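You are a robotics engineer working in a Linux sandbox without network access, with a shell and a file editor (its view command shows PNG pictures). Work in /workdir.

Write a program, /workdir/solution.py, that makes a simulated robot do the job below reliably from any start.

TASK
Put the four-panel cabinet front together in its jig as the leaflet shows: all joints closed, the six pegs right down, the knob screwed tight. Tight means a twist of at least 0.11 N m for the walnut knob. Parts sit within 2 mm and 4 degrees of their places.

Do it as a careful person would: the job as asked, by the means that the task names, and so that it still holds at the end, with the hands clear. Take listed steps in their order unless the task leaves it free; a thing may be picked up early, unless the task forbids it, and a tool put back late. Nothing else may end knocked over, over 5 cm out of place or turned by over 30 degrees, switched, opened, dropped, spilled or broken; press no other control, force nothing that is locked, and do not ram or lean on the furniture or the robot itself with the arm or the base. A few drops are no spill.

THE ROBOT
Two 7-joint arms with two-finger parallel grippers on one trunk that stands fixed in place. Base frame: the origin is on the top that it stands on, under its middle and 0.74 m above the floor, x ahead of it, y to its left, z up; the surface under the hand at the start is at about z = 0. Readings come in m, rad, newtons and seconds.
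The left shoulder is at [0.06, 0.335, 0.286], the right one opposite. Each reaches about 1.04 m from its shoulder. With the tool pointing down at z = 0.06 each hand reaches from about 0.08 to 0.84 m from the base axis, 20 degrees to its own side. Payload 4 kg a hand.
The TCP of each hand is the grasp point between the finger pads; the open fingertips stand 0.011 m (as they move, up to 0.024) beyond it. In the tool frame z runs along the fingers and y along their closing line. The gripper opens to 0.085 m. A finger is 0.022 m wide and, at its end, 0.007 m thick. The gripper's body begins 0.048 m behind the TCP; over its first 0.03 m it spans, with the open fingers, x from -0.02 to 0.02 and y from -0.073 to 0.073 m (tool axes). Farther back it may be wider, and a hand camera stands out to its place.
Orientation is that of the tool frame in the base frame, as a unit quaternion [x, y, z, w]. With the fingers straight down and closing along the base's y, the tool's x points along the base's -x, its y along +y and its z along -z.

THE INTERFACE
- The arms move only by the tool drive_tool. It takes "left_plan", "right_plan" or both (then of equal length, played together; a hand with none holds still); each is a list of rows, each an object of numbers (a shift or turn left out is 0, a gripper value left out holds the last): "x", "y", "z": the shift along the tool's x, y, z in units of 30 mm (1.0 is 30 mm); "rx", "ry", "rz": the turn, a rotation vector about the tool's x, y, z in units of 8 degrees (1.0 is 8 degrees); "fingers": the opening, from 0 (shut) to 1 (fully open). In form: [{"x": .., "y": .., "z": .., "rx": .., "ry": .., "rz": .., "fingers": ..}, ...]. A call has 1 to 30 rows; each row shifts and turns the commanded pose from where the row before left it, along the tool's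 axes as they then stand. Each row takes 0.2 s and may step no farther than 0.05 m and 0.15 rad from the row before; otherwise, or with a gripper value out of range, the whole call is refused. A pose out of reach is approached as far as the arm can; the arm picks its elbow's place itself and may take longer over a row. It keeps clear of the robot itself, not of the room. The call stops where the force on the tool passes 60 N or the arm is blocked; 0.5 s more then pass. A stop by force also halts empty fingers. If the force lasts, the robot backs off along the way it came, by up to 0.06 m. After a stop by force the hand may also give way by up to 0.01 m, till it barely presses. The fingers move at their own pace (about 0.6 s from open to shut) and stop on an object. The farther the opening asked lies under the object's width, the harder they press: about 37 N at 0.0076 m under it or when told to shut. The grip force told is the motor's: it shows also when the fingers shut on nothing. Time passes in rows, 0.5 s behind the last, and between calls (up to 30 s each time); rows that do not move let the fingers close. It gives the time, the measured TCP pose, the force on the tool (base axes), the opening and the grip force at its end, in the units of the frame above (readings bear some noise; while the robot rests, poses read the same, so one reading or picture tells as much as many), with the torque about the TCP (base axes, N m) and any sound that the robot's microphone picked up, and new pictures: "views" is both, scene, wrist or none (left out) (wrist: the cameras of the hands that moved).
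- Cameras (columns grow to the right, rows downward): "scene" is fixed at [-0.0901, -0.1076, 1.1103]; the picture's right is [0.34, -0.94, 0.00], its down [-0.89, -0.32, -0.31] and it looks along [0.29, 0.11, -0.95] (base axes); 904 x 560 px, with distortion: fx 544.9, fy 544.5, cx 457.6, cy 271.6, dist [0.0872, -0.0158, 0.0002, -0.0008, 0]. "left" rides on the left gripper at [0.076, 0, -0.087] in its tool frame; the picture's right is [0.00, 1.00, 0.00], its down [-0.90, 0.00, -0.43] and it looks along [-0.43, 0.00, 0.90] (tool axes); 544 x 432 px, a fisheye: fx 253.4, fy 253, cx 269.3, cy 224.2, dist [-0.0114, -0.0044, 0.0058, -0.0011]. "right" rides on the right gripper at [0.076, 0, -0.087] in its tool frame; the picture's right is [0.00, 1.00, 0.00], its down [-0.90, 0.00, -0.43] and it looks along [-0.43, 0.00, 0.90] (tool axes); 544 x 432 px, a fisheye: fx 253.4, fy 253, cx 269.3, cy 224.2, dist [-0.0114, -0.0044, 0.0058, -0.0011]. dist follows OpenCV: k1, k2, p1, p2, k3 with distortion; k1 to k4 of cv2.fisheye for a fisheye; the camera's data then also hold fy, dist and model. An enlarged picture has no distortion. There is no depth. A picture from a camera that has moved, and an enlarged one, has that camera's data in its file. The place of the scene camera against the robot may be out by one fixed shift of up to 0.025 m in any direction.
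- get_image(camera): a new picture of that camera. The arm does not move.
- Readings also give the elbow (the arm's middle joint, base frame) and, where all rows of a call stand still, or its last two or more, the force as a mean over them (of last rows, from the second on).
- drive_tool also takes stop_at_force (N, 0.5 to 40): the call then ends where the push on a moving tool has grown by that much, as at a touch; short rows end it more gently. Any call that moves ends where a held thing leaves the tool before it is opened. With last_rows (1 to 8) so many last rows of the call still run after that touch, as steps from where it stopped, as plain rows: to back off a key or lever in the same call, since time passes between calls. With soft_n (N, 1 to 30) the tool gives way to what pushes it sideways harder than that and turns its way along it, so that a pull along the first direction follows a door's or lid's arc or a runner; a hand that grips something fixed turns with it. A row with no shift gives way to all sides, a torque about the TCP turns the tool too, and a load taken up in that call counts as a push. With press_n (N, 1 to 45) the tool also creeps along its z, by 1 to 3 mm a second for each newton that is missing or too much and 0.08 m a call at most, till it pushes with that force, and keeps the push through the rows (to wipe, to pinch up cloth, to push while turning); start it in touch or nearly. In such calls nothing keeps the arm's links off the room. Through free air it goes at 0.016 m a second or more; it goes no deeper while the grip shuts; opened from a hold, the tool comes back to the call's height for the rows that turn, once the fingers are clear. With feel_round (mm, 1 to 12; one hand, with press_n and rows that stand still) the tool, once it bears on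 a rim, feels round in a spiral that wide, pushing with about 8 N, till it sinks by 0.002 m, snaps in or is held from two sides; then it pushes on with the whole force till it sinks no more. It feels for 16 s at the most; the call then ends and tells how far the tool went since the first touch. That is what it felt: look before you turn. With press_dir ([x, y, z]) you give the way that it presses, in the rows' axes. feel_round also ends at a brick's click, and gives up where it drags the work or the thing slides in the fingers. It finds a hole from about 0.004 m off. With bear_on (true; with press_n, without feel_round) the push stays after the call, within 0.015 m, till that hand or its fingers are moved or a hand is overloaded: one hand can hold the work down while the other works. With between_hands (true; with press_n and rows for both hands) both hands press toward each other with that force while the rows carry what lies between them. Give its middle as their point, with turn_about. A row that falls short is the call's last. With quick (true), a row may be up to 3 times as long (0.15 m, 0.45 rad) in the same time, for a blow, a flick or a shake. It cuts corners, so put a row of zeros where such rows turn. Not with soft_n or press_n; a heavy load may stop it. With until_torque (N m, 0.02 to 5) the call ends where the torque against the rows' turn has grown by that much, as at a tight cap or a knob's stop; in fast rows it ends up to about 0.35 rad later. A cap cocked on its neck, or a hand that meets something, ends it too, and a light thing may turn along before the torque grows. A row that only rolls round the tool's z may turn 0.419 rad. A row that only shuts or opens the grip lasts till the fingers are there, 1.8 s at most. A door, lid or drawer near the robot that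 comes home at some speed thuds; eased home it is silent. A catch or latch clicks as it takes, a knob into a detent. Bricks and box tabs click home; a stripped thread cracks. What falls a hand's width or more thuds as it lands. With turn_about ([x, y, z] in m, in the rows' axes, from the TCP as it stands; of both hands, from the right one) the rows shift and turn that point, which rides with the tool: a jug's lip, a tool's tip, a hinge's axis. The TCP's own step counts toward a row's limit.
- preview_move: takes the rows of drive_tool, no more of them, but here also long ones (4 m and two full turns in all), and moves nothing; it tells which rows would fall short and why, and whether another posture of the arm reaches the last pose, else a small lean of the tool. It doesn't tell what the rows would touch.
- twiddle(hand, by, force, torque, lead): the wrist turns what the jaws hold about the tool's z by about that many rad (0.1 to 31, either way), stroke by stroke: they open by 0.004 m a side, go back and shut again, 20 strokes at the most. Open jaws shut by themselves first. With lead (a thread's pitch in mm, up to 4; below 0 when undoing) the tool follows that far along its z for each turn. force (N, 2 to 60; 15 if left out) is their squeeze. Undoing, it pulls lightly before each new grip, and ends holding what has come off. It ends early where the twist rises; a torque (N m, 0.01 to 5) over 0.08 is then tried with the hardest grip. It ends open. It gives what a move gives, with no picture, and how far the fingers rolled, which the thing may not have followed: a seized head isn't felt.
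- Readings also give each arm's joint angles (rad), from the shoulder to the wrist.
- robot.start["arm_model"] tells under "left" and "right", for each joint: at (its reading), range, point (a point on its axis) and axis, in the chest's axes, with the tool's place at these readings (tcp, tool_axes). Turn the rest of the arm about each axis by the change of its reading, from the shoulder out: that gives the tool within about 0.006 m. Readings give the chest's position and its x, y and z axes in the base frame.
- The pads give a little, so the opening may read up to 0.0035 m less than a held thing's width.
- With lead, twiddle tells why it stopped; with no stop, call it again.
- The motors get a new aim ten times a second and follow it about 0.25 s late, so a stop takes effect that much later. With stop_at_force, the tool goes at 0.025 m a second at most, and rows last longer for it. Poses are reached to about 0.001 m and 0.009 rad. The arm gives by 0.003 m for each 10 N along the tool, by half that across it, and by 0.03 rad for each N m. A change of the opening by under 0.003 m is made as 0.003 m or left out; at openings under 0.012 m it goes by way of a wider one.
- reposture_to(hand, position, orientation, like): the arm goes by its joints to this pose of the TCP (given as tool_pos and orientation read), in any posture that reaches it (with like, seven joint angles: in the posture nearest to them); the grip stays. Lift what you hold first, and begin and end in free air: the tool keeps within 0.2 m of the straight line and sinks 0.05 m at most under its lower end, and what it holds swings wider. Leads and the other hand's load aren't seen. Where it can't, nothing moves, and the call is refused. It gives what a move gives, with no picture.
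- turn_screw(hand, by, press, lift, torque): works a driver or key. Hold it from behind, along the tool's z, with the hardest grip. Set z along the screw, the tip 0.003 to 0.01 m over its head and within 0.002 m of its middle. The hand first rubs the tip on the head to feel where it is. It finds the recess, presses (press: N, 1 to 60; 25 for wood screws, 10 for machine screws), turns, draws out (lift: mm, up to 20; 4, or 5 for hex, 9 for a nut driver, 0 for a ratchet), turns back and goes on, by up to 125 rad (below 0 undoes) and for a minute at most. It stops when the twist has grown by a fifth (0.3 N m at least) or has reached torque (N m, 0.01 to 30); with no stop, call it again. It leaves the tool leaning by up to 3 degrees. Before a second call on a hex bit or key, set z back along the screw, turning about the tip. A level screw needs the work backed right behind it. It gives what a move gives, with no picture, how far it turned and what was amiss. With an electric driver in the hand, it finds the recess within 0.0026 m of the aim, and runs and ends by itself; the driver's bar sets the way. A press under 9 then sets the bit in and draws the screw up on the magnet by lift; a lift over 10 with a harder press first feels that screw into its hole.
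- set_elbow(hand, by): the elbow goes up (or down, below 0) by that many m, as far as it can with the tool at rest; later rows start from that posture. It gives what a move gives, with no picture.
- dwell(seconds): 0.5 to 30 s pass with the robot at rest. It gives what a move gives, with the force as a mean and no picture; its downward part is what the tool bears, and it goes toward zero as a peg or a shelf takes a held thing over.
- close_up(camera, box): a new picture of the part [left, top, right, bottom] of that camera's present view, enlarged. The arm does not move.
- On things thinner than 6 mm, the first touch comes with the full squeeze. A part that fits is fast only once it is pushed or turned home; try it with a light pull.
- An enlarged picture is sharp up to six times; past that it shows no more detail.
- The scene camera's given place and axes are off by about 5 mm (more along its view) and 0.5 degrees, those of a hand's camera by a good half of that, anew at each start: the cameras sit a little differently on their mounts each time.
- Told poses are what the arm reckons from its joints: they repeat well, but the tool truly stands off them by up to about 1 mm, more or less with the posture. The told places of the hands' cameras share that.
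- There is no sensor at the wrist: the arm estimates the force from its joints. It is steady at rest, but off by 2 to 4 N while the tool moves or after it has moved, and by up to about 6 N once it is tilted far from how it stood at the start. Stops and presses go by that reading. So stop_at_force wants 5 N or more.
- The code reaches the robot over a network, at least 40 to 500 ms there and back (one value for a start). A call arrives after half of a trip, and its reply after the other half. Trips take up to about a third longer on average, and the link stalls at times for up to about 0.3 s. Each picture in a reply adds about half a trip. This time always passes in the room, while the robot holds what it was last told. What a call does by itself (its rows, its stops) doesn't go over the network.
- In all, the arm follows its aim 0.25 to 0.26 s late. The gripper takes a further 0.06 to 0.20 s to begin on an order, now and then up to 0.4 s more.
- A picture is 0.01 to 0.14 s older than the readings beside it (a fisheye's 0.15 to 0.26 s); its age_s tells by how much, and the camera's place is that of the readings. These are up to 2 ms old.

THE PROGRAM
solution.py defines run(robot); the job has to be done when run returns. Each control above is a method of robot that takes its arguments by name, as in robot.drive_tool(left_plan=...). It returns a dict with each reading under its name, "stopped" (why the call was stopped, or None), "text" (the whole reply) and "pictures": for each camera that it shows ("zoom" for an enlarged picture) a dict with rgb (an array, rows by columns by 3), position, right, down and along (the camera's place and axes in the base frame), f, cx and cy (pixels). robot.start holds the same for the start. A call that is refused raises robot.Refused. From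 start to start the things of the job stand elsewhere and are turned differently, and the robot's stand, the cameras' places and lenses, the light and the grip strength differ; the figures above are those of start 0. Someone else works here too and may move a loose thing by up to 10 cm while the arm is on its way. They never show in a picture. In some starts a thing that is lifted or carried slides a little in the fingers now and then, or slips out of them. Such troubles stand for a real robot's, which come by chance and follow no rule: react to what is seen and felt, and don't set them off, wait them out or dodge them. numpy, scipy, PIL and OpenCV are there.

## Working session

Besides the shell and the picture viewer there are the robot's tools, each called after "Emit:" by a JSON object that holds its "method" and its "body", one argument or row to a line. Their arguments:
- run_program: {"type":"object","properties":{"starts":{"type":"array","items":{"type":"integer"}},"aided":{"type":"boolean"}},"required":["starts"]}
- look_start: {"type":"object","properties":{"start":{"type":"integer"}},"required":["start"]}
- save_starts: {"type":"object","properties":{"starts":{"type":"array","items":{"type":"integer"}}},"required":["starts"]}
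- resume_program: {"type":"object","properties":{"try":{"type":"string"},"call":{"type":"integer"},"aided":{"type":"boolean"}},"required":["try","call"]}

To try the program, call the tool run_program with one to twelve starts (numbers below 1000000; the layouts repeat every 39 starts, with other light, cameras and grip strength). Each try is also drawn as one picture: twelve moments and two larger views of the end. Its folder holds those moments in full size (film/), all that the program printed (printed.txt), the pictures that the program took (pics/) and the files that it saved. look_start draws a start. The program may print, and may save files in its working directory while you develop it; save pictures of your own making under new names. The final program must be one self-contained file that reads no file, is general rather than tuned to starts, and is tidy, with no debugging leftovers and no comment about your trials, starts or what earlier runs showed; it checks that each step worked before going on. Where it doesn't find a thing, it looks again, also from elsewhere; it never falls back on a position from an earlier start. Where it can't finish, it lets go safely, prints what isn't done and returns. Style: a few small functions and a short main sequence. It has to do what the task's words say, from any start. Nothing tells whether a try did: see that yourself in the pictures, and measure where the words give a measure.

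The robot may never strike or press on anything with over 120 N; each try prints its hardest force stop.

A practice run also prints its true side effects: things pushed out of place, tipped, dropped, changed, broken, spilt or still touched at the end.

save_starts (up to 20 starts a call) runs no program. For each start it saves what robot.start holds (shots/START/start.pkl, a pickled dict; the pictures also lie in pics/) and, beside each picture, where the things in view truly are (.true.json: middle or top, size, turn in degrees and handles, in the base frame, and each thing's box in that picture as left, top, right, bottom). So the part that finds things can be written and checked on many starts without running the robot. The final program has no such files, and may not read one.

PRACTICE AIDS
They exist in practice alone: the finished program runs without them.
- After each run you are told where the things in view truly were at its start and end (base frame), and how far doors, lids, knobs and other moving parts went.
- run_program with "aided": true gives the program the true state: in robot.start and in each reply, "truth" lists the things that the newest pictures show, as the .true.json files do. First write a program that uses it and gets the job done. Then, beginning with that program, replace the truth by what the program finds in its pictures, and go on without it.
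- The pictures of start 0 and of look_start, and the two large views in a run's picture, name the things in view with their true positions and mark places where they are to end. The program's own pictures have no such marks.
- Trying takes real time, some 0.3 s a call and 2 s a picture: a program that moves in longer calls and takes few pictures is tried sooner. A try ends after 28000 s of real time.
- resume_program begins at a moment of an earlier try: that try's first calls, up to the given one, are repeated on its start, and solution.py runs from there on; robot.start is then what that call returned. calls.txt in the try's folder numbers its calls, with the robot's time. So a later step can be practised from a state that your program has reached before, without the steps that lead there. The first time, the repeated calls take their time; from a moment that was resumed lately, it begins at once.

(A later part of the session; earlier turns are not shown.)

```bash
cd /workdir && cat src/e_measure.py src/f_handle.py
```

```text
# ---------------------------------------------------------------- measuring a part from close by

def circle(x, y, z, radius, sense):
    """Edge points round a circle, as rows of (x, y, z, normal x, normal y)."""
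    angles = np.linspace(0, 2 * np.pi, 24, endpoint=False)
    return [(x + radius * c, y + radius * s, z, sense * c, sense * s) for c, s in zip(np.cos(angles), np.sin(angles))]


def outline(kind):
    """Edge points round a part's top faces, their normals pointing off the wood."""
    if kind in ROUND:
        return np.array(circle(0, 0, 25, 13.9, 1) if kind == 'knob' else circle(0, 0, 40, 4, 1))
    edges = []
    for (_, length), (_, width), (_, top) in SHAPES[kind]:
        for sign in (-1, 1):
            edges += [(x, sign * width, top, 0, sign) for x in np.linspace(2 - length, length - 2, 36)]
            edges += [(sign * length, y, top, sign, 0) for y in np.linspace(1.5 - width, width - 1.5, 14)]
    return np.array(edges)


def visible_edges(bench, view, part):
    """The edge points that stand free in the picture, with a last column: 1 if something dark lies behind them."""
    eye, edges = view.camera[:3, 3], outline(part.kind)
    beside = carry(part.frame, edges[:, :3] + np.c_[1.5 * edges[:, 3:], np.zeros(len(edges))])
    behind = eye + (beside - eye) * eye[2] / (eye[2] - beside[:, 2:])
    board, *blocks = bench.jig.boxes()
    others = [b for other in bench.parts if other is not part and other.kind not in ('rack', 'peg', 'fallen peg') for b in other.boxes()]
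    if part.kind in ROUND:
        free = np.sum((carry(inv(part.frame), eye) - edges[:, :3])[:, :2] * edges[:, 3:], axis=1) < 5
    else:
        free = ~crossed(eye, behind, part.boxes() + others + blocks)
    dark = crossed(eye, behind, [board]) & (part.kind not in ROUND)
    edges = np.c_[edges, dark][free]
    if part.name or part.kind == 'rail':
        holes = np.array([(*edge, 1) for hole in HOLES.get(part.kind, []) for edge in circle(*hole, 4.5, -1)]).reshape(-1, 6)
        edges = np.vstack([edges, holes[~crossed(eye, carry(part.frame, holes[:, :3] + [0, 0, .5]), part.boxes() + others)]])
    points = carry(part.frame, edges[:, :3])
    return edges[view.sees(around(points, 3)).all(1) & ~crossed(eye, points, bench.room()[1:])]


def contrasts(view, frames, edges, gap):
    """For each frame and edge point, how much more like wood the picture is just inside the edge than just outside."""
    steps = np.c_[gap * edges[:, 3:5], np.zeros(len(edges))]
    sides = []
    for points in (edges[:, :3] - steps, edges[:, :3] + steps):
        red, _, blue = view.rgb(points @ frames[:, :3, :3].transpose(0, 2, 1) + frames[:, None, :3, 3])
        sides.append(np.where(edges[:, 5], red / 3, np.clip(red - blue * np.exp(view.arm.tint), -5, 35)))
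    return sides[0] - sides[1]


def measure(bench, view, part, reach=12.):
    """Moves the part's frame to where the picture shows its edges. False, and no change, if they are not there."""
    before = part.frame
    for step, count in ((reach / 6, 6), (.7, 3), (.2, 4)):
        edges = visible_edges(bench, view, part)
        if len(edges) < 8:
            part.frame = before
            return False
        middle = edges[:, :2].mean(0)
        turns = np.arange(-3, 4) * np.degrees(step / np.ptp(edges[:, 0]) * 2) if np.ptp(edges[:, 0]) > 30 else [0]
        moves = np.array(list(itertools.product(*[np.arange(-count, count + 1) * step] * 2, turns)))
        frames = part.frame @ np.array([pose(*middle + (x, y), 0, yaw) for x, y, yaw in moves]) @ pose(*-middle)
        scores = contrasts(view, frames, edges, max(step, .5)).mean(1) - norm(moves, axis=1) / step * .01
        part.frame = frames[np.argmax(scores)]
    clear = contrasts(view, part.frame[None], edges, 1.2)[0] > 6
    if all(clear[group].mean() > .55 for group in (np.abs(edges[:, 3]) > .7, np.abs(edges[:, 4]) > .7) if group.sum() > 5):
        return True
    part.frame = before
    return False


def find_hole(view, place, reach=4.):
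    """Where the picture shows the rim of the peg hole that should be near the place."""
    offsets = grid(pose(), (-reach, reach), (-reach, reach), 0, .15).reshape(-1, 3)
    rim = np.array([(*edge, 1) for edge in circle(0, 0, 0, 4.5, -1)])
    scores = contrasts(view, np.array([pose(*place + offset) for offset in offsets]), rim, .6).mean(1)
    return place + offsets[np.argmax(scores)]


def find_stud(view, place):
    """Where the picture is brassiest near the place of the stud's foot, and by how much it stands out."""
    points = grid(pose(*place), (-8, 8), (-8, 8), 4, .25)
    warm = cv2.GaussianBlur(view.colours(points)[1], (0, 0), 2)
    warm -= np.median(warm)
    return points[warm > warm.max() / 2].mean(0) - [0, 0, 4], warm.max()


def overhead_of(part, offsets):
    """Places for a camera, from offsets (along, across, up) in a part's frame."""
    return [carry(part.frame, offset) for offset in offsets]


def stile_marks(bench, stile):
    """Turns the stile's frame so that y points to its holes' side, and tells how much its top shows of a brass stud."""
    places = [(x, y, z) for z in (260, 340) for x in (0, 60, -60) for y in (0, 80, -80)]
    view = look_at(bench, stile.corners(), overhead_of(stile, places))
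    if view is None or not measure(bench, view, stile):
        raise Lost(stile, 'is not where it was seen')
    sides = [stile.frame, stile.frame @ pose(yaw=180)]
    stile.frame = min(sides, key=lambda frame: sum(view.colours(grid(frame @ pose(*hole), (-2, 2), (-2, 2), 0, .5))[0].mean()
                                                   for hole in HOLES['stile']))
    return find_stud(view, carry(stile.frame, STUD))[1]


def is_grooved(bench, rail, side):
    """Whether a dark band runs along that side face of a rail, or None if no camera can see it."""
    places = [(x, side * y, z) for y, z in ((170, 190), (210, 260), (130, 220)) for x in (0, 90, -90, 170, -170)]
    view = look_at(bench, rail.corners(), overhead_of(rail, places))
    if view is None:
        return None
    if not measure(bench, view, rail):
        raise Lost(rail, 'is not where it was seen')
    face = rail.frame @ pose(0, 16 * side) @ rigid((0, 0, 0), (np.pi / 2, 0, 0))
    bright = np.median(view.colours(grid(face, (-46, 46), (0, 20), 0, .5))[0], axis=0)
    return bright[32:38].mean() - bright[19:27].mean() > .25


def find_pegs(bench):
    """Looks which of the rack's sockets hold a peg; a loose peg that is not there has fallen and is still to be found."""
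    rack = bench.named('rack')
    sockets = [Part('peg', rack.frame @ pose(x, 0, 8)) for x in np.arange(-87.5, 88, 35)]
    places = [(x, y, z) for z in (260, 340) for y in (0, 80, -80) for x in (0, 60, -60)]
    view = look_at(bench, np.vstack([peg.corners() for peg in sockets]), overhead_of(rack, places))
    standing = [peg.frame for peg in sockets if view is None or measure(bench, view, peg)]
    for peg in sorted(bench.loose('peg', 'fallen peg'), key=lambda peg: peg.kind != 'peg'):
        peg.kind, peg.frame = ('peg', standing.pop()) if standing else ('fallen peg', None if peg.kind == 'peg' else peg.frame)


def identify(bench):
    """Tells the stiles apart, and the rails, and which of their sides are grooved, with no more looks than that takes."""
    stiles = [part for part in bench.parts if part.kind == 'stile' and not part.name]
    for stile, _ in sorted(((stile, stile_marks(bench, stile)) for stile in stiles), key=lambda pair: pair[1]):
        stile.name = 'knob stile' if any(part.name == 'plain stile' for part in bench.parts) else 'plain stile'
    rails = [part for part in bench.parts if part.kind == 'rail']
    sides = {'middle rail': [(1, -1)], 'end rail': [(1,)], '': [(1, -1), (1,), (-1,)]}
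    cases = [case for case in itertools.product(*(sides[rail.name] for rail in rails)) if sum(map(len, case)) == 4]
    for (number, rail), side in itertools.product(enumerate(rails), (1, -1)):
        if len({side in case[number] for case in cases}) > 1:
            grooved = is_grooved(bench, rail, side)
            cases = [case for case in cases if grooved in (None, side in case[number])]
    if len(cases) > 1:
        raise Trouble("the rails' grooves are not to be seen")
    for rail, grooved in zip(rails, cases[0]):
        rail.name, rail.frame = ('end rail', 'middle rail')[len(grooved) - 1], rail.frame @ pose(yaw=180 * (grooved[0] < 0))


# ---------------------------------------------------------------- taking and setting down

@dataclass(eq=False)
class Hold:
    """How an arm works on a part: the tool's pose in the part's frame, and the opening that it comes down with."""
    arm: Arm
    grip: np.ndarray
    opening: float


def width_of(part):
    return 2. * SHAPES[part.kind][0][1][1]


def grip_pose(width, along, tip, yaw, tilt):
    """The tool's pose in a part's frame with the fingers' lowest corner at the height tip."""
    return pose(along, 0, tip + 11 * abs(np.sin(np.radians(tilt))), yaw, tilt) @ DOWN @ pose(z=-finger_reach(width))


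def grips(part, tilts=TILTS):
    """The ways to take a part, each as (cost, grip, opening)."""
    alongs = {'stile': (0, 30, -30, 70, -70, 105, -105), 'rail': (0, 20, -20, 38, -38), 'muntin': (0, 25, -25),
              'panel': (0, 28, -28), 'fallen peg': (8, -8)}
    tips = {'rail': (4, 12), 'peg': (27,), 'fallen peg': (.5,), 'knob': (11,)}.get(part.kind, (3.5,))
    yaws, width = range(0, 360, 30) if part.kind in ROUND else (0, 180), width_of(part)
    return [(abs(along) / 35 + abs(tilt) / 12 + (tilt < -20) + .1 * tips.index(tip), grip_pose(width, along, tip, yaw, tilt), width + 10)
            for along in alongs.get(part.kind, (0,)) for tip in tips for yaw in yaws for tilt in tilts]


def approach(tool):
    """The poses that lead down to a grip: hovering, just above it, and at it."""
    return [pose(z=26) @ tool @ pose(z=-74), pose(z=26) @ tool, tool]


def can_do(bench, part, hold, frames):
    """Whether the hand can come down on the part at the first of the frames and go with it through the others."""
    above, *work = approach(frames[0] @ hold.grip) + [frame @ hold.grip for frame in frames[1:]]
    boxes, balls = bench.things(but=part), hand_balls(hold.opening)
    fits = all(np.all(box_gaps(np.c_[carry(tool, balls[:, :3]), balls[:, 3]], boxes + bench.room()) > balls[:, 3] / 4) for tool in work[1:])
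    return fits and reachable(bench, hold.arm, above, work, hold.opening, boxes)


def holds(bench, choices, frames):
    """The chosen grips with either arm, each as (cost of work at these frames, hold), the cheapest first."""
    costed = [(cost + sum(awkwardness(bench, arm, frame @ grip) for frame in frames), Hold(arm, grip, opening))
              for cost, grip, opening in choices for arm in bench.arms]
    return sorted(costed, key=lambda pair: pair[0])


def plan_work(bench, part, choices, frames):
    """The cheapest hold that goes with the part through the frames."""
    for _, hold in holds(bench, choices, frames[-1:]):
        if can_do(bench, part, hold, frames):
            return hold
    raise Trouble(f'no hand can get at the {part.kind}')


def plan_carry(bench, part, goals, tilts=TILTS):
    """The cheapest (cost, hold, goal) that takes the part to one of the goals, or None."""
    choices = [(cost + awkwardness(bench, hold.arm, goal @ hold.grip), hold, goal)
               for cost, hold in holds(bench, grips(part, tilts), [part.frame]) for goal in goals]
    can_take = functools.cache(lambda hold: can_do(bench, part, hold, [part.frame]))
    return next(((cost, hold, goal) for cost, hold, goal in sorted(choices, key=lambda choice: choice[0])
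                 if can_take(hold) and can_do(bench, part, hold, [goal])), None)


def room_round(bench, part, frame):
    """The gap that the part, lying at this frame, would have to all else on the bench."""
    boxes = bench.things(but=part) + bench.room()[1:] + [box(pose(*arm.shoulder[:2]), (-45, 45), (-45, 45), (0, 300)) for arm in bench.arms]
    edge = carry(frame, outline(part.kind)[:, :3])
    return box_gaps(np.c_[edge, np.zeros(len(edge))], boxes).min()


def free_spots(bench, part):
    """Frames on the bare bench where the part could lie for a while, the nearest to the jig first."""
    spots = grid(bench.jig.frame, (-200, 300), (-520, 520), 0, 40).reshape(-1, 3)
    for spot in sorted(spots, key=lambda spot: norm(spot - bench.jig.frame[:3, 3])):
        yield from (frame for frame in (pose(*spot[:2], 0, yaw) for yaw in range(0, 360, 45)) if room_round(bench, part, frame) > 25)


def takes(bench, part, frame):
    """The holds that can take the part if it lies at this frame, the cheapest first."""
    return (hold for _, hold in holds(bench, grips(part), [frame]) if can_do(bench, part, hold, [frame]))


def plan_detour(bench, part, goals, tilts=TILTS):
    """A (hold, spot) that takes the part to a spot from which another hold takes it to one of the goals."""
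    possible = list(itertools.islice(takes(bench, part, part.frame), 4))
    for spot in free_spots(bench, part) if possible else ():
        hold = next((hold for hold in possible if can_do(bench, part, hold, [spot])), None)
        before, part.frame = part.frame, spot
        onward = hold and plan_carry(bench, part, goals, tilts[:1])
        part.frame = before
        if onward:
            return hold, spot
    return None


def plan_nudge(bench, part):
    """A (hold, frame): a push with shut fingers that takes the part to a frame where a hand can grip it."""
    length, width, _ = np.max(SHAPES[part.kind], (0, 2))
    balls = hand_balls(0)
    for distance, (yaw, back) in itertools.product((40, 80, 120), ((90, width), (270, width), (0, length), (180, length))):
        stages = [part.frame @ pose(*carry(pose(yaw=yaw), (share * distance, 0, 0))) for share in (.33, .67, 1)]
        if min(room_round(bench, part, frame) for frame in stages) < 3 or not any(takes(bench, part, stages[-1])):
            continue
        pushes = [(abs(tilt) / 12, pose(yaw=yaw) @ pose(-back - 20) @ grip_pose(0, 0, 3.5, turn, tilt), 0)
                  for turn in range(0, 360, 30) for tilt in TILTS]
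        end = stages[-1] @ pose(*carry(pose(yaw=yaw), (10, 0, 0)))
        for _, hold in holds(bench, pushes, [part.frame]):
            behind = box_gaps(np.c_[carry(part.frame @ hold.grip, balls[:, :3]), balls[:, 3]], part.boxes()).min() > 3
            if behind and can_do(bench, part, hold, [part.frame, end]):
                return hold, end
    raise Trouble(f'no hand can get at the {part.kind}')


def hover(bench, part, hold, frames):
    """Brings the hand over the first of the frames, ready for work at them."""
    above, *work = approach(frames[0] @ hold.grip) + [frame @ hold.grip for frame in frames[1:]]
    travel(bench, hold.arm, above, work, hold.opening, bench.things(but=part))


def check_place(bench, arm, part, landmarks=()):
    """Measures the part from where the hand hovers, in a picture that shows the landmarks as well."""
    view = look(bench, arm, np.vstack([part.corners(), *landmarks]))
    if not measure(bench, view, part):
        raise Lost(part, 'is not where it was thought to be')
    return view


def come_down(part, hold):
    """Takes the hovering hand down to the part."""
    arm, (_, above, at) = hold.arm, approach(part.frame @ hold.grip)
    if not (arm.drive(straight(arm.aim, above), hold.opening) and arm.feel(at)):
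        raise Lost(part, 'or something else was in the way of the fingers')


def take(part, hold):
    """Comes down on the part and shuts the fingers on it."""
    arm = hold.arm
    come_down(part, hold)
    arm.drive([arm.aim], 0)
    if not -4 < arm.opening - width_of(part) < 2:
        raise Lost(part, 'was not between the fingers')


def let_go(arm, opening):
    """Opens the fingers so far, takes the hand up from its work, and opens it wide."""
    arm.drive([arm.aim] + straight(arm.aim, *approach(arm.aim)[1::-1]), opening, opening, opening, 85)


def go(arm, *stations):
    if not arm.drive(straight(arm.aim, *stations, step=25)) or arm.opening < 3:
        raise Trouble(f'the {arm.name} arm was stopped: {arm.reply["stopped"]}')


def set_down(part, hold, goal):
    """Lowers the part, which is held over the goal, and lets it go."""
    go(hold.arm, pose(z=22) @ goal @ hold.grip)
    hold.arm.feel(goal @ hold.grip, force=15)
    part.frame = goal
    let_go(hold.arm, hold.opening)


def set_aside(bench, part, hold):
    """Lays the held part on a free spot of the bench."""
    go(hold.arm, pose(z=max(150 - hold.arm.aim[2, 3], 0)) @ hold.arm.aim)
    for spot in free_spots(bench, part):
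        if can_do(bench, part, hold, [spot]):
            hover(bench, part, hold, [spot])
            return set_down(part, hold, spot)


@contextlib.contextmanager
def carrying(bench, part, hold):
    """Watches over a part in the air: after trouble it is set aside, or, if it slipped out, to be sought under the hand."""
    arm, (length, width, height) = hold.arm, np.max(SHAPES[part.kind], (0, 2))
    middles = [(x, 0, height / 2) for x in np.linspace(width - length, length - width, int(length / 12) + 1)]
    arm.load = [(*middle, min(width, 16)) for middle in carry(inv(hold.grip), middles)]
    try:
        yield
    except Trouble:
        if arm.opening < width_of(part) - 5 or 'left the tool' in (arm.reply['stopped'] or ''):
            part.kind, part.frame = {'peg': 'fallen peg'}.get(part.kind, part.kind), pose(*arm.measured[:2, 3])
            raise Lost(part, 'slipped out of the fingers')
        set_aside(bench, part, hold)
        raise
    finally:
        arm.load = []


def bring(bench, part, hold, goal):
    """Takes the part from where it lies and holds it high over the goal."""
    hover(bench, part, hold, [part.frame])
    check_place(bench, hold.arm, part)
    take(part, hold)
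    with carrying(bench, part, hold):
        go(hold.arm, *approach(hold.arm.aim)[1::-1])
        hover(bench, part, hold, [goal])


def shift(bench, part, hold, goal):
    """Takes the part from where it lies and sets it down at the goal."""
    bring(bench, part, hold, goal)
    with carrying(bench, part, hold):
        set_down(part, hold, goal)


def nudge(bench, part, hold, end):
    """Shoves the part along the bench; it has to be found again after that."""
    hover(bench, part, hold, [part.frame, end])
    come_down(part, hold)
    hold.arm.feel(end @ hold.grip)
    let_go(hold.arm, 0)
    part.frame = end
    raise Lost(part, 'had to be pushed within reach')


def plan_fetch(bench, part, goals, tilts=TILTS):
    """The (hold, goal) that carries the part to one of the goals, after moving it to a better spot if that is needed."""
    plan = plan_carry(bench, part, goals, tilts)
    if plan is None:
        detour = plan_detour(bench, part, goals, tilts)
        if detour is None:
            nudge(bench, part, *plan_nudge(bench, part))
        shift(bench, part, *detour)
        plan = plan_carry(bench, part, goals, tilts)
    if plan is None:
        raise Trouble(f'no hand can carry the {part.kind} to its place')
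    return plan[1:]


def handiest(bench, parts, goals):
    """Of parts that are alike, the one that is easiest to carry to the goals."""
    return min(parts, key=lambda part: (plan_carry(bench, part, goals) or [np.inf])[0])


def relocate(bench, part):
    """Seeks a part that is not where it was thought to be: from above that place, then over the whole bench."""
    place = part.frame[:3, 3]
    near = look_at(bench, place[None], [place + (x, y, 340) for x, y in ((0, 0), (80, 0), (80, 100), (80, -100))], False)
    views = [near] if near else []
    if part.kind == 'peg':
        find_parts(bench, views, bench.named('rack'))
        find_pegs(bench)
    for shift in (0, 50, None):
        missing = find_parts(bench, views, part) if views else [part]
        if not missing:
            return
        if shift is not None:
            views += [view for arm in bench.arms for view in survey(bench, arm, shift)]
    raise Trouble(f'a {missing[0].kind} is not to be found')
```

```bash
cd /workdir && cat src/g_assemble.py src/h_fasten.py src/z_main.py; cat dev_log.py 2>/dev/null || cat src/dev_log.py
```

```text
# ---------------------------------------------------------------- the frame and its panels

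@dataclass
class Seat:
    """A part's lane in the jig, and the x at which it is set down, up to which it is slid in the fingers, and at home."""
    name: str
    y: float
    yaw: float
    entry: float
    release: float
    home: float

    def frame(self, jig, x, aside=0., turn=0.):
        return jig @ pose(x, self.y + aside, BOARD, self.yaw + turn)


SEATS = [Seat('plain stile', 0, 90, 70, 92, 110), Seat('middle rail', 0, 0, 12, 51, 41),
         Seat('end rail', 114, 180, 12, 51, 41), Seat('end rail', -114, 0, 12, 51, 41),
         *(Seat(name, y, 90, *stages) for name, *stages in (('panel', -65, 48, 73), ('muntin', -50, 14, 41), ('panel', -65, -16, 9))
           for y in (57, -57)),
         Seat('knob stile', 0, -90, -60, -50, -28)]


def entries(bench, seat):
    """The frames in which a part may be set down before its lane; an end rail keeps off the side block there."""
    aside = -5 * np.sign(seat.y) * (seat.name == 'end rail')
    turns = (0, 180) if seat.name in ('middle rail', 'panel', 'muntin') else (0,)
    return [seat.frame(bench.jig.frame, seat.entry, aside, turn) for turn in turns]


def way_in(seat, lane):
    """The frames that a held part goes through into its lane.

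    The plain stile and the muntins fill their gaps, so they go in askew: one corner first, then along that
    side of the gap until the other corner is in as well.
    """
    askew = {'plain stile': ((78, -3, 0), (85.5, -3, -2.5), (85.5, 3, -2.5), (91, 2.5, 0)),
             'muntin': ((-30, 0, 0), (-28, -2, -4), (-22.5, -2, -4), (-22.5, 3, -4), (-18, 3, -2), (-12, .5, 0))}
    stations, out = ((seat.entry + 3, 0, 0), *askew.get(seat.name, ()), (seat.release, 0, 0)), np.sign(seat.y) or 1
    return [seat.frame(lane, x, aside * out, turn * out) for x, aside, turn in stations]


def progress(bench, part, seat):
    """The jig's x of a part that lies in or before its lane, else None."""
    for turn in range(len(entries(bench, seat))):
        frame = part.frame @ pose(yaw=180 * turn)
        x, y, _ = carry(inv(bench.jig.frame), frame[:3, 3])
        if abs(y - seat.y) < 12 and seat.entry - 15 < x < seat.home + 5 and abs(wrapped(yaw_of(inv(bench.jig.frame) @ frame) - seat.yaw)) < 10:
            part.frame = frame
            return x
    return None


def guides(bench, part, seat):
    """The holes of fitted parts that mark the mouth of a lane, each as (part, hole)."""
    holes = [(carry(inv(bench.jig.frame) @ other.frame, hole), other, hole)
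             for other in bench.parts if other.fitted for hole in HOLES.get(other.kind, [])]
    span = np.ptp(carry(inv(bench.jig.frame), part.corners())[:, 1]) / 2 + 20
    holes = [hole for hole in holes if abs(hole[0][1] - seat.y) < span]
    return [(other, hole) for place, other, hole in holes if place[0] < min(place[0] for place, _, _ in holes) + 20]


def slide_in(bench, part, seat):
    """Grips the part that lies before its lane and slides it in as far as the fingers have room; returns the arm."""
    frames = [part.frame, *way_in(seat, bench.jig.frame)]
    hold = plan_work(bench, part, grips(part), frames[:-1] + [seat.frame(bench.jig.frame, min(seat.release, seat.home))])
    arm, marks = hold.arm, guides(bench, part, seat)
    hover(bench, part, hold, frames[:-1])
    view = check_place(bench, arm, part, [carry(other.frame, hole) for other, hole in marks])
    ys = [carry(inv(arm.jig), find_hole(view, carry(other.frame, hole)))[1] for other, hole in marks]
    print('LANE', seat.name, np.array(ys))  # dev
    lane = arm.jig @ pose(y=np.mean(ys or [seat.y]) - seat.y)
    take(part, hold)
    arm.feel(*(frame @ hold.grip for frame in way_in(seat, lane)), force=15, step=3)
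    reached = arm.measured @ inv(hold.grip)
    part.frame = pose(*reached[:2, 3], BOARD, yaw_of(reached))
    let_go(arm, hold.opening)
    print('SLID', seat.name, (inv(lane) @ reached)[:3, 3])  # dev
    if (progress(bench, part, seat) or seat.entry) < min(seat.release, seat.home) - 5:
        raise Trouble(f'the {seat.name} caught on its way in')
    return arm


def push_home(bench, part, seat):
    """Pushes the part with shut fingers: a stile or rail until it stops, one that floats in grooves to its place. Returns the arm."""
    back = np.max(SHAPES[part.kind], (0, 2))[int(part.kind != 'rail')] + (11.5 if part.kind in ('panel', 'rail') else 12.3)
    pushes = [(abs(tilt) / 12, inv(pose(yaw=seat.yaw)) @ pose(-back) @ grip_pose(0, 0, 3.5, yaw, tilt), 0)
              for yaw in (90, -90) for tilt in TILTS[:5]]
    start = progress(bench, part, seat) - 5
    frames = [seat.frame(bench.jig.frame, x) for x in (start, seat.home)]
    hold = plan_work(bench, part, pushes, frames)
    arm = hold.arm
    hover(bench, part, hold, frames)
    part.frame = seat.frame(arm.jig, start)
    come_down(part, hold)
    arm.feel(seat.frame(arm.jig, seat.home + 16 * (part.kind in HOLES)) @ hold.grip, force=20, step=3)
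    reached = (inv(arm.jig) @ arm.measured @ inv(hold.grip))[0, 3]
    print('PUSH', seat.name, 'reached', round(reached - seat.home, 2))  # dev
    part.frame = seat.frame(arm.jig, min(reached, seat.home))
    back_off = seat.frame(arm.jig, reached - 4) @ hold.grip
    arm.drive(straight(arm.aim, back_off, pose(z=26) @ back_off, pose(35) @ approach(back_off)[0]), 0, 0, 0, 85)
    return arm


def short_of_home(bench, arm, part, seat):
    """How far a picture shows the rear edge of a part in its lane to be short of home."""
    view = look(bench, arm, part.corners())
    rear, _ = np.min(carry(inv(arm.jig), part.corners()), axis=0)[:2]
    edges = np.c_[outline(part.kind), np.ones(len(outline(part.kind)))]
    edges = edges[(carry(inv(arm.jig) @ part.frame, edges[:, :3])[:, 0] < rear + 1) & (edges[:, 3:5] @ part.frame[0, :2] < -.9)]
    edges = edges[view.sees(carry(part.frame, edges[:, :3]))]
    frames = np.array([pose(x) @ part.frame for x in np.arange(-6, 6, .1)])
    scores = contrasts(view, frames, edges, .6).mean(1)
    print('REAR', seat.name, round(scores.max(), 1), round(carry(inv(arm.jig), frames[np.argmax(scores), :3, 3])[0] - seat.home, 2), len(edges))  # dev
    if not scores.max() > 2:
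        raise Lost(part, 'is not in its lane')
    part.frame = frames[np.argmax(scores)]
    return seat.home - carry(inv(arm.jig), part.frame[:3, 3])[0]


def close_up_joints(bench, part, seat):
    if short_of_home(bench, push_home(bench, part, seat), part, seat) > 2:
        raise Trouble(f'the {seat.name} did not go home')


def install(bench, seat):
    """Fetches a part for the seat, unless one is already on its way there, and works it home."""
    identify(bench)
    parts = bench.loose(seat.name)
    part = next((part for part in parts if progress(bench, part, seat) is not None), None)
    if part is None:
        part = handiest(bench, parts, entries(bench, seat))
        shift(bench, part, *plan_fetch(bench, part, entries(bench, seat)))
    arm = slide_in(bench, part, seat) if progress(bench, part, seat) < min(seat.release, seat.home) - 5 else None
    if not (arm and part.kind == 'rail' and short_of_home(bench, arm, part, seat) < 1.5):
        close_up_joints(bench, part, seat)
    part.fitted = True


# ---------------------------------------------------------------- the pegs and the knob

def upright(part, place):
    """Frames that stand a round part at a place, turned any way; for a fallen peg, on either end."""
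    ends = [pose(0, 0, 21, 0, tilt) @ pose(z=-4) for tilt in (90, -90)] if part.kind == 'fallen peg' else [pose()]
    return [pose(*place, yaw) @ end for yaw in range(0, 360, 30) for end in ends]


def is_at(part, place):
    return part.kind in ROUND and norm(part.frame[:2, 3] - place[:2]) < 6


def bring_over(bench, part, place, foot, find, tilts):
    """Fetches a round part and holds it over the hole or stud that find sees near the place; returns its hold and goal."""
    hold, goal = plan_fetch(bench, part, upright(part, (*place[:2], foot)), tilts)
    bring(bench, part, hold, goal)
    view = look(bench, hold.arm, around(place, 14))
    print('FOUND', find(view, place) - place)  # dev
    return hold, pose(*(find(view, place) - place)[:2]) @ goal


def lower_onto(hold, goal, force):
    """Lowers the held part towards the goal until it touches; returns how far above the goal it has stayed."""
    down = goal @ hold.grip
    go(hold.arm, pose(z=26) @ down)
    hold.arm.feel(pose(z=-1) @ down, force=force, step=1.5)
    return hold.arm.measured[2, 3] - down[2, 3]


def press_down(bench, part, force):
    """Presses on a round part's top with shut fingers; returns how far that stands above where it should."""
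    top = SHAPES[part.kind][0][2][1]
    presses = [(abs(tilt) / 12, grip_pose(0, 0, top + 18, yaw, tilt), 0) for yaw in range(0, 360, 30) for tilt in TILTS[:3]]
    hold = plan_work(bench, part, presses, [part.frame])
    arm, down = hold.arm, pose(z=-18) @ part.frame @ hold.grip
    hover(bench, part, hold, [part.frame])
    look(bench, arm, around(part.corners(), 25))  # dev
    come_down(part, hold)
    touched = not arm.feel(pose(z=-14) @ down, force=force, step=2)
    height = arm.measured[2, 3] - down[2, 3]
    print('TOP', part.kind, height)  # dev
    let_go(arm, 0)
    if not touched or height < -4:
        raise Lost(part, 'does not stand in its place')
    return height


def set_peg(bench, peg, hole):
    """Sets the peg into the hole, feeling round for it where it lands on the rim."""
    tilts = (45, -45) if peg.kind == 'fallen peg' else TILTS[:5]
    hold, goal = bring_over(bench, peg, hole, PEG_FOOT, find_hole, tilts)
    arm = hold.arm
    with carrying(bench, peg, hold):
        height = lower_onto(hold, goal, 12)
        print('PEG height', height)  # dev
        if height > 4:
            arm.drive([arm.aim] * 3, press_n=10, feel_round=5, press_dir=(-arm.aim[2, :3]).tolist())
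            arm.aim, height = arm.measured, (arm.measured - goal @ hold.grip)[2, 3]
            print('PEG height', height)  # dev
        if height > 12:
            raise Trouble('a peg did not find its hole')
    peg.kind, peg.frame = 'peg', pose(*(goal @ pose(z=4))[:2, 3], PEG_FOOT)
    let_go(arm, hold.opening)


def drive_peg(bench, hole):
    pegs = bench.loose('peg', 'fallen peg')
    peg = min(pegs, key=lambda peg: (not is_at(peg, hole), peg.kind == 'peg', norm(peg.frame[:3, 3] - hole)))
    if not is_at(peg, hole):
        set_peg(bench, peg, hole)
    if press_down(bench, peg, 30) > 3:
        raise Trouble('a peg did not go right down')
    peg.fitted = True


def screw_knob(bench):
    """Sets the knob on its stud, screws it on until the twist has risen well past tight, and feels that it is down."""
    knob, stud = bench.named('knob'), carry(bench.named('knob stile').frame, STUD)
    if is_at(knob, stud):
        hold = plan_work(bench, knob, grips(knob, TILTS[:1]), [knob.frame])
        hover(bench, knob, hold, [knob.frame])
        take(knob, hold)
    else:
        hold, goal = bring_over(bench, knob, stud, stud[2], lambda view, place: find_stud(view, place)[0], TILTS[:1])
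        with carrying(bench, knob, hold):
            height = lower_onto(hold, goal, 6)
            print('KNOB height', height)  # dev
        knob.frame = goal
    arm = hold.arm
    for _ in range(3):
        arm.read(bench.robot.twiddle(hand=arm.name, by=22, force=20, torque=.18, lead=1))
        arm.aim, stop = arm.measured, arm.reply['stopped'] or ''
        print('KNOB height', (arm.measured - knob.frame @ hold.grip)[2, 3], stop)  # dev
        look(bench, arm, around(stud, 25))  # dev
        if stop:
            break
    let_go(arm, hold.opening)
    if press_down(bench, knob, 12) > 3 or 'rose to the torque' not in stop:
        raise Trouble('the knob is not tight')
    knob.fitted = True


# ---------------------------------------------------------------- the job

def look_round(bench):
    """Finds all the parts, and how the hands' cameras sit."""
    views = []
    for arm in bench.arms[::-1]:
        views += survey(bench, arm)
        calibrate(bench, arm)
    for view in views:
        view.camera = view.tool @ view.arm.mount
    counts = {'rack': 1, 'stile': 2, 'rail': 3, 'muntin': 2, 'panel': 4, 'knob': 1, 'peg': 6}
    bench.parts = [Part(kind) for kind, count in counts.items() for _ in range(count)]
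    if find_parts(bench, views):
        views += [view for arm in bench.arms for view in survey(bench, arm, 50)]
        for part in find_parts(bench, views):
            raise Trouble(f'a {part.kind} is not to be found')
    find_pegs(bench)
    if bench.loose('fallen peg'):
        raise Trouble('not all pegs are to be seen in the rack')


def clear_hands(bench):
    """Lets go of whatever a hand still holds, lowering it first until it rests, and takes the hands up."""
    for arm in bench.arms:
        if 3 < arm.opening < 60 and arm.reply[arm.name + '_grasp_force'] > 5:
            arm.feel(pose(z=30 - arm.aim[2, 3]) @ arm.aim)
        if arm.opening < 80:
            let_go(arm, arm.opening + 10)


def persist(bench, step, *details):
    """Does a step; where it goes wrong, lets go, seeks what is lost and starts over."""
    lost = None
    for tries_left in reversed(range(5)):
        try:
            if lost:
                relocate(bench, lost)
            return step(bench, *details)
        except Trouble as trouble:
            clear_hands(bench)
            if not tries_left:
                raise
            print(f'{trouble}; trying again')
            lost = trouble.part if isinstance(trouble, Lost) else None


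def assemble(bench):
    for seat in SEATS:
        persist(bench, install, seat)
    for name in ('plain stile', 'knob stile'):
        for hole in carry(bench.named(name).frame, HOLES['stile']):
            persist(bench, drive_peg, hole)
    persist(bench, screw_knob)
    persist(bench, close_up_joints, bench.named('knob stile'), SEATS[-1])


def run(robot):
    bench = Bench(robot, [Arm(robot, name) for name in ('left', 'right')])
    try:
        views = [View(bench, arm, robot.start['pictures'][arm.name]) for arm in bench.arms]
        bench.jig = find_jig(bench, views)
        bench.leaflet = find_leaflet(bench, views)
        persist(bench, look_round)
        assemble(bench)
        print('The cabinet front is together.')
    except Trouble as trouble:
        left = [part.name or part.kind for part in bench.parts if not part.fitted and part.kind != 'rack']
        print(f'Not done, because {trouble}. Not fitted: {", ".join(left) or "nothing"}.')


# ================= DEV ONLY =================
import pickle, time, traceback, inspect, copy
np.set_printoptions(precision=2, suppress=True, linewidth=220)
DEV = dict(calls=0, truth=None, views=0, clock=0)
class Proxy:
    def __init__(s, r): s.r = r; s.start = r.start; s.Refused = r.Refused; DEV['truth'] = r.start.get('truth')
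    def __getattr__(s, n):
        f = getattr(s.r, n)
        def g(**k):
            DEV['calls'] += 1
            r = f(**k)
            if r.get('pictures'): DEV['truth'] = r.get('truth')
            DEV['clock'] = r.get('clock', DEV['clock'])
            if n in ('twiddle',) or 'feel_round' in k: print('   TEXT', DEV['clock'], ' | '.join(l for l in r['text'].split('\n') if not l.startswith(('left_', 'right_', 'chest', 'clock')))[:500])
            elif 'sound' in r or 'heard' in r.get('text', ''): print('   SOUND', r.get('sound'), r['text'][:200].replace('\n', ' | '))
            return r
        return g
_view_init, _drive, _reposture, _measure, _persist, _run = View.__init__, Arm.drive, Arm.reposture, measure, persist, run
def _vi(self, bench, arm, picture):
    _view_init(self, bench, arm, picture)
    self.tag = '/'.join(f.function for f in inspect.stack()[1:8] if f.function[0] not in '<_')
    self.n = DEV['views']; DEV['views'] += 1; self.truth = DEV['truth']
    rec = dict(arm=arm.name, tint=arm.tint, armjig=arm.jig, picture=picture, tool=self.tool, camera=self.camera, opening=self.opening, blockers=self.blockers, tag=self.tag, truth=self.truth, leaflet=bench.leaflet,
               clock=DEV['clock'], jig=None if bench.jig is None else bench.jig.frame.copy(), parts=[(p.kind, p.name, None if p.frame is None else p.frame.copy(), p.fitted) for p in bench.parts])
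    with open('views.pkl', 'ab') as f: pickle.dump(rec, f)
    print(f'  VIEW {self.n} call {DEV["calls"]} {self.tag}')
View.__init__ = _vi
def _dr(self, poses, *opening, **k):
    lim = self.limits; self.limits = lim + [-1, 1]
    pred = self.follow(self.joints, poses); self.limits = lim
    ok = _drive(self, poses, *opening, **k)
    sh, tu = between(poses[-1], self.measured)
    who = [f.function for f in inspect.stack()[1:4]]
    print(f"  {DEV['calls']:4d} {self.reply['clock']:6.1f} {self.name[0]} {who[0][:9]:9s} {who[1][:9]:9s} n{len(poses):2d} to {poses[-1][:3, 3].round(1)} err {poses[-1][:3, :3] @ sh} {(poses[-1][:3, :3] @ tu * 1000).round()} dq {np.abs(pred[-1] - self.joints).max() if pred else -1:.2f} w {self.opening:.1f} F {self.force.round(1)} {(self.reply['stopped'] or '')[:60]}")
    return ok
Arm.drive = _dr
def _rp(self, target, joints):
    q0 = self.joints
    ok = _reposture(self, target, joints)
    print(f"  {DEV['calls']:4d} {self.reply['clock']:6.1f} {self.name[0]} REPOSTURE {q0} -> {joints} got {self.joints} {self.reply['stopped'] or ''}")
    return ok
Arm.reposture = _rp
def true_of(view, part):
    things = view.truth['things'] if isinstance(view.truth, dict) else view.truth or []
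    c = [t for t in things if part.kind.split()[-1] in t['name'].split()[-1] or part.kind == 'muntin' and 'muntin' in t['name']]
    return min(c, key=lambda t: norm(np.multiply(t['centre'][:2], 1000) - part.frame[:2, 3])) if c else None
def measure(bench, view, part, *a, **k):
    b = part.frame
    r = _measure(bench, view, part, *a, **k)
    t = true_of(view, part)
    e = '' if t is None else f"| {t['name']} off {part.frame[:2, 3] - np.multiply(t['centre'][:2], 1000)} {wrapped(yaw_of(part.frame) - t['yaw'] - 90 * (part.kind == 'rail')):.1f} z {t['foot_top_z']} tilt {t['tilt']}"
    j = inv(bench.jig.frame) @ part.frame
    print(f'  MEASURE v{view.n} {part.kind} {part.name} {r} moved {part.frame[:2, 3] - b[:2, 3]} {wrapped(yaw_of(part.frame) - yaw_of(b)):.1f} jig {j[:2, 3]} {yaw_of(j):.1f} {e}')
    return r
_soh = short_of_home
def short_of_home(bench, arm, part, seat):
    r = _soh(bench, arm, part, seat)
    import types
    t = true_of(types.SimpleNamespace(truth=DEV['truth']), part)
    if t: print('   TRUE', t['name'], t['centre'], t['yaw'], 'x-home', round(t['centre'][0] * 1000 - 311.7 - seat.home, 1))
    return r
def dump(bench, name):
    st = dict(arms=[{k: v for k, v in a.__dict__.items() if k not in ('robot', 'reply')} for a in bench.arms], jig=bench.jig.frame, leaflet=bench.leaflet,
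              parts=[p.__dict__ for p in bench.parts], calls=DEV['calls'], lens={a.name: {k: (v if k != 'rgb' else v.shape) for k, v in bench.robot.start['pictures'][a.name].items()} for a in bench.arms})
    pickle.dump(st, open(f'state_{DEV["calls"]}.pkl', 'wb'))
def persist(bench, step, *place):
    print(f'STEP {step.__name__} call {DEV["calls"]} clock {DEV["clock"]}', *[f'{p.name} {p.y}' for p in place if isinstance(p, Seat)])
    dump(bench, step.__name__)
    return _persist(bench, step, *place)
def run(robot):
    try:
        _run(Proxy(robot))
    except Exception:
        print(traceback.format_exc())
    print('END clock', DEV['clock'], 'calls', DEV['calls'], 'cpu', time.process_time())
    print(' ' * 2500)
```

```bash
cd /workdir; ls; ls runs 2>/dev/null | tail -15; cat tmp/tr.sh tmp/lg.sh tmp/sub.py; cat tmp/t9.py; cat tmp/mock.py
```

```text
__pycache__
dev_log.py
dev_x.py
mk.sh
pics
runs
shots
solution.py
src
start0
tmp
012_start4
012_start7
012_start9
013_start0
013_start10
013_start13
013_start14
013_start16
013_start18
013_start22
013_start24
013_start30
013_start36
013_start5
013_start7
#!/bin/bash
# tr.sh run : troubles per start
for d in $(ls -d /workdir/runs/$1_start* | sort -V); do echo "== $(basename $d)"; awk '/^STEP/{s=$0} /trying again|^Not done|^The cab|Error/{if(s!=p)print " [" substr(s,6) "]"; p=s; print "    " substr($0,1,130)}' $d/printed.txt | uniq -c | sed 's/^ *1 //;s/^ *\([0-9]*\) /x\1/'; done
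#!/bin/bash
# lg.sh run_start fromcall tocall [width]
awk -v a=$2 -v b=$3 '/^ +[0-9]+ +[0-9.]+ [lr] /{c=$1} c>=a&&c<=b&&NF' /workdir/runs/$1/printed.txt | sed -E 's/ +/ /g; s/\[ /[/g; s/ \]/]/g; s/ dq [-0-9.]+//; s/stopped in row ([0-9]+) \([a-z]+ hand\): the/STOP\1/; s/(VIEW [0-9]+) call [0-9]+ look\/([a-z_]+).*/\1 \2/' | cut -c1-${4:-170}
def sub(p,*pairs):
    s=open(p).read()
    for a,b in pairs:
        assert a in s,(p,a)
        s=s.replace(a,b)
    open(p,'w').write(s)
def cut(p,a,b,new):
    s=open(p).read();i=s.index(a);j=s.index(b,i) if b else len(s)
    open(p,'w').write(s[:i]+new+s[j:])
import sys;sys.path.insert(0,'tmp');from mock import *
load(globals());exec(open('src/z_main.py').read())
import os,traceback
VERB=0
J=pickle.load(open('tmp/jigs.pkl','rb'))
measure=lambda *a,**k:True
look=lambda *a,**k:1
find_hole=lambda v,p,*a:p
find_stud=lambda v,p:(p,1)
short_of_home=lambda b,a,p,s:setattr(p,'frame',s.frame(b.jig.frame,s.home)) or 0
def progress(b,p,s,f=progress): return f(b,p,s) if f(b,p,s) is not None else (s.home if p.kind=='rail' and abs((inv(b.jig.frame)@p.frame)[:2,3]-(51,s.y)).max()<2 else None)
def take(part,hold):
    come_down(part,hold);hold.arm.drive([hold.arm.aim],width_of(part))
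_print=print
def print(*a,**k):
    if not isinstance(a[0],str) or a[0] not in('PUSH','LANE','SLID','FOUND','PEG height','TOP','KNOB height'): _print(*a,**k)
_pd=plan_detour;ND=[]
def plan_detour(b,p,*a):
    ND.append(p.kind);return _pd(b,p,*a)
_press=press_down
def press_down(b,p,f):
    try: _press(b,p,f)
    except Lost: pass
    return 0
def tw(s,**k): s.clock+=190;return dict(s.reply(),stopped='rose to the torque')
Mock.twiddle=tw
def persist(b,step,*a):
    try: return step(b,*a)
    except Lost as e:
        if 'pushed' not in str(e): raise
        print('  nudged to',e.part.frame[:2,3]);return step(b,*a)
def setup(s):
    robot=Mock(s,globals());bench=Bench(robot,[Arm(robot,n) for n in('left','right')])
    bench.jig=Part('jig',J[s]);bench.leaflet=J[s,'L']
    for a in bench.arms:a.jig=J[s]
    if os.path.exists(f'tmp/lay/{s}.pkl'):
        st=pickle.load(open(f'tmp/lay/{s}.pkl','rb'));bench.parts=[Part(**p) for p in st['parts']];bench.leaflet=st['leaflet'];return robot,bench
    T=true_parts(s,globals())
    for p in T: p.name={'double-grooved rail':'middle rail'}.get(p.name,p.name) if p.kind in('stile','rail') else ''
    for p in T:
        if p.kind=='stile': p.frame=p.frame@pose(yaw=180)
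    P=np.array([p.frame[:3,3] for p in T if p.kind=='peg']);u=np.linalg.svd(P-P.mean(0))[2][0];u*=np.sign(u[1]);t=P@u;a=P[np.argmax(t)]
    rack=Part('rack',pose(*(a-87.5*u)[:2],0,np.degrees(np.arctan2(u[1],u[0]))))
    bench.parts=[p for p in T if p.kind!='peg']+[rack]+[Part('peg',rack.frame@pose(x,0,8)) for x in np.arange(-87.5,88,35)]
    k=Part('knob',pose());bench.parts.append(k);k.frame=next(f for f in free_spots(bench,k) if f[1,3]<J[s][1,3]-350 and f[0,3]>330)
    return robot,bench
if __name__=='__main__':
  for s in map(int,sys.argv[1:]) if sys.argv[1:] else range(39):
    t=time.time();robot,bench=setup(s);ND.clear()
    try:
        park(bench,bench.arms[0]);park(bench,bench.arms[1])
        for p in bench.parts:
            if p.kind=='stile': f=p.frame;look=lambda *a,**k:View.__new__(View);View.colours=lambda s,p:np.zeros((3,1));stile_marks(bench,p);p.frame=f
        assemble(bench)
    except Trouble as e: print('   FAIL',e,[f.name for f in traceback.extract_tb(e.__traceback__)],sum(p.fitted for p in bench.parts))
    print(s,J[s][:2,3].round(),'clock',round(robot.clock),'calls',robot.calls,'rep',robot.rep,round(robot.reptime),'detours',ND,'cpu',round(time.time()-t,1),flush=True)
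"""kinematic mock robot"""
import pickle,sys,glob,time
import numpy as np
class Mock:
    class Refused(Exception): pass
    def __init__(s,start,G):
        s.G=G;s.start=pickle.load(open(f'/workdir/shots/{start}/start.pkl','rb'));s.clock=0;s.rep=0;s.reptime=0;s.calls=0;s.pics=0
        s.arms={n:G['Arm'](s,n) for n in('left','right')}
        for a in s.arms.values(): a.limits=a.limits+a.MARGINS[:,None]*[-1,1]
    def reply(s):
        r=dict(stopped=None,text='',clock=s.clock,pictures={});s.calls+=1
        for n,a in s.arms.items():
            r[n+'_joint angles']=list(a.joints);r[n+'_width']=a.opening/1000;r[n+'_force']=[0,0,0];r[n+'_tool_pos']=a.aim[:3,3]/1000
            r[n+'_orientation']=s.G['Rotation'].from_matrix(a.aim[:3,:3]).as_quat()
        return r
    def drive_tool(s,**k):
        for n,a in s.arms.items():
            rows=k.get(n+'_plan',[]);assert len(rows)<=30
            for r in rows:
                sh=np.array([r.get(c,0) for c in'xyz'])*30;tu=np.radians([r.get('r'+c,0)*8 for c in'xyz'])
                assert np.linalg.norm(sh)<=50 and np.linalg.norm(tu)<=.15,(sh,tu)
                a.aim=a.aim@s.G['rigid'](sh,tu);q=a.solve(a.joints,a.aim);assert q is not None,(n,a.joints);a.joints=q
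                s.clock+=max(.2,np.linalg.norm(sh)/25*('stop_at_force' in k))
                if 'fingers' in r: a.opening=85*r['fingers']
        s.clock+=.8
        return s.reply()
    def reposture_to(s,hand,position,orientation,like):
        a=s.arms[hand];dt=np.abs(a.joints-like).max()/.25+1;s.clock+=dt;s.rep+=1;s.reptime+=dt
        if s.G.get('VERB'): print('   reposture',hand,a.joints.round(2),np.round(like,2))
        a.joints=np.array(like);a.aim=s.G['pose'](*np.multiply(position,1000));a.aim[:3,:3]=s.G['Rotation'].from_quat(orientation).as_matrix()
        return s.reply()
    def get_image(s,camera): s.pics+=1;s.clock+=.4;return dict(pictures={camera:s.start['pictures'][camera]})
    def close_up(s,camera,box): s.pics+=1;s.clock+=.4;return dict(pictures={'zoom':s.start['pictures'][camera]})
def load(G):
    for f in sorted(glob.glob('/workdir/src/[a-y]_*.py')): exec(compile(open(f).read(),f,'exec'),G)
    np.set_printoptions(precision=2,suppress=True,linewidth=170)
def read_views(run,G):
    import types
    out=[];f=open(f'/workdir/runs/{run}/views.pkl','rb')
    while True:
        try: r=pickle.load(f)
        except EOFError: break
        v=G['View'].__new__(G['View']);v.__dict__.update(r);v.arm=types.SimpleNamespace(name=r['arm']);v.n=len(out);out.append(v)
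    return out
def rgb_at(v,P):
    import cv2
    return cv2.remap(v.picture['rgb'],v.pixels(P).astype(np.float32),None,cv2.INTER_LINEAR)[...,::-1].copy()
def true_parts(s,G):
    from truth import truth
    pose=G['pose'];out=[]
    for t in truth(s%39):
        n=t['name'];k=[k for k in('stile','rail','muntin','panel','peg') if k in n][0]
        out.append(G['Part'](k,pose(t['centre'][0]*1000,t['centre'][1]*1000,8*(k=='peg'),t['yaw']+90*(k=='rail')),n))
    return out
def bench_of(v,G):
    b=G['Bench'](None,[],G['Part']('jig',v.jig),v.leaflet,[G['Part'](k,f,n,fit) for k,n,f,fit in v.parts]);v.arm.tint=v.tint;v.arm.jig=v.armjig
    return b
def things(v): return v.truth['things'] if isinstance(v.truth,dict) else v.truth or []
def centred(v,b,kind,G):
    """the part of this kind nearest to the picture's middle"""
    c=[p for p in b.parts if p.kind==kind];h,w=v.picture['rgb'].shape[:2]
    return min(c,key=lambda p:np.linalg.norm(v.pixels(p.frame[:3,3])-[w/2,h/2]))
```

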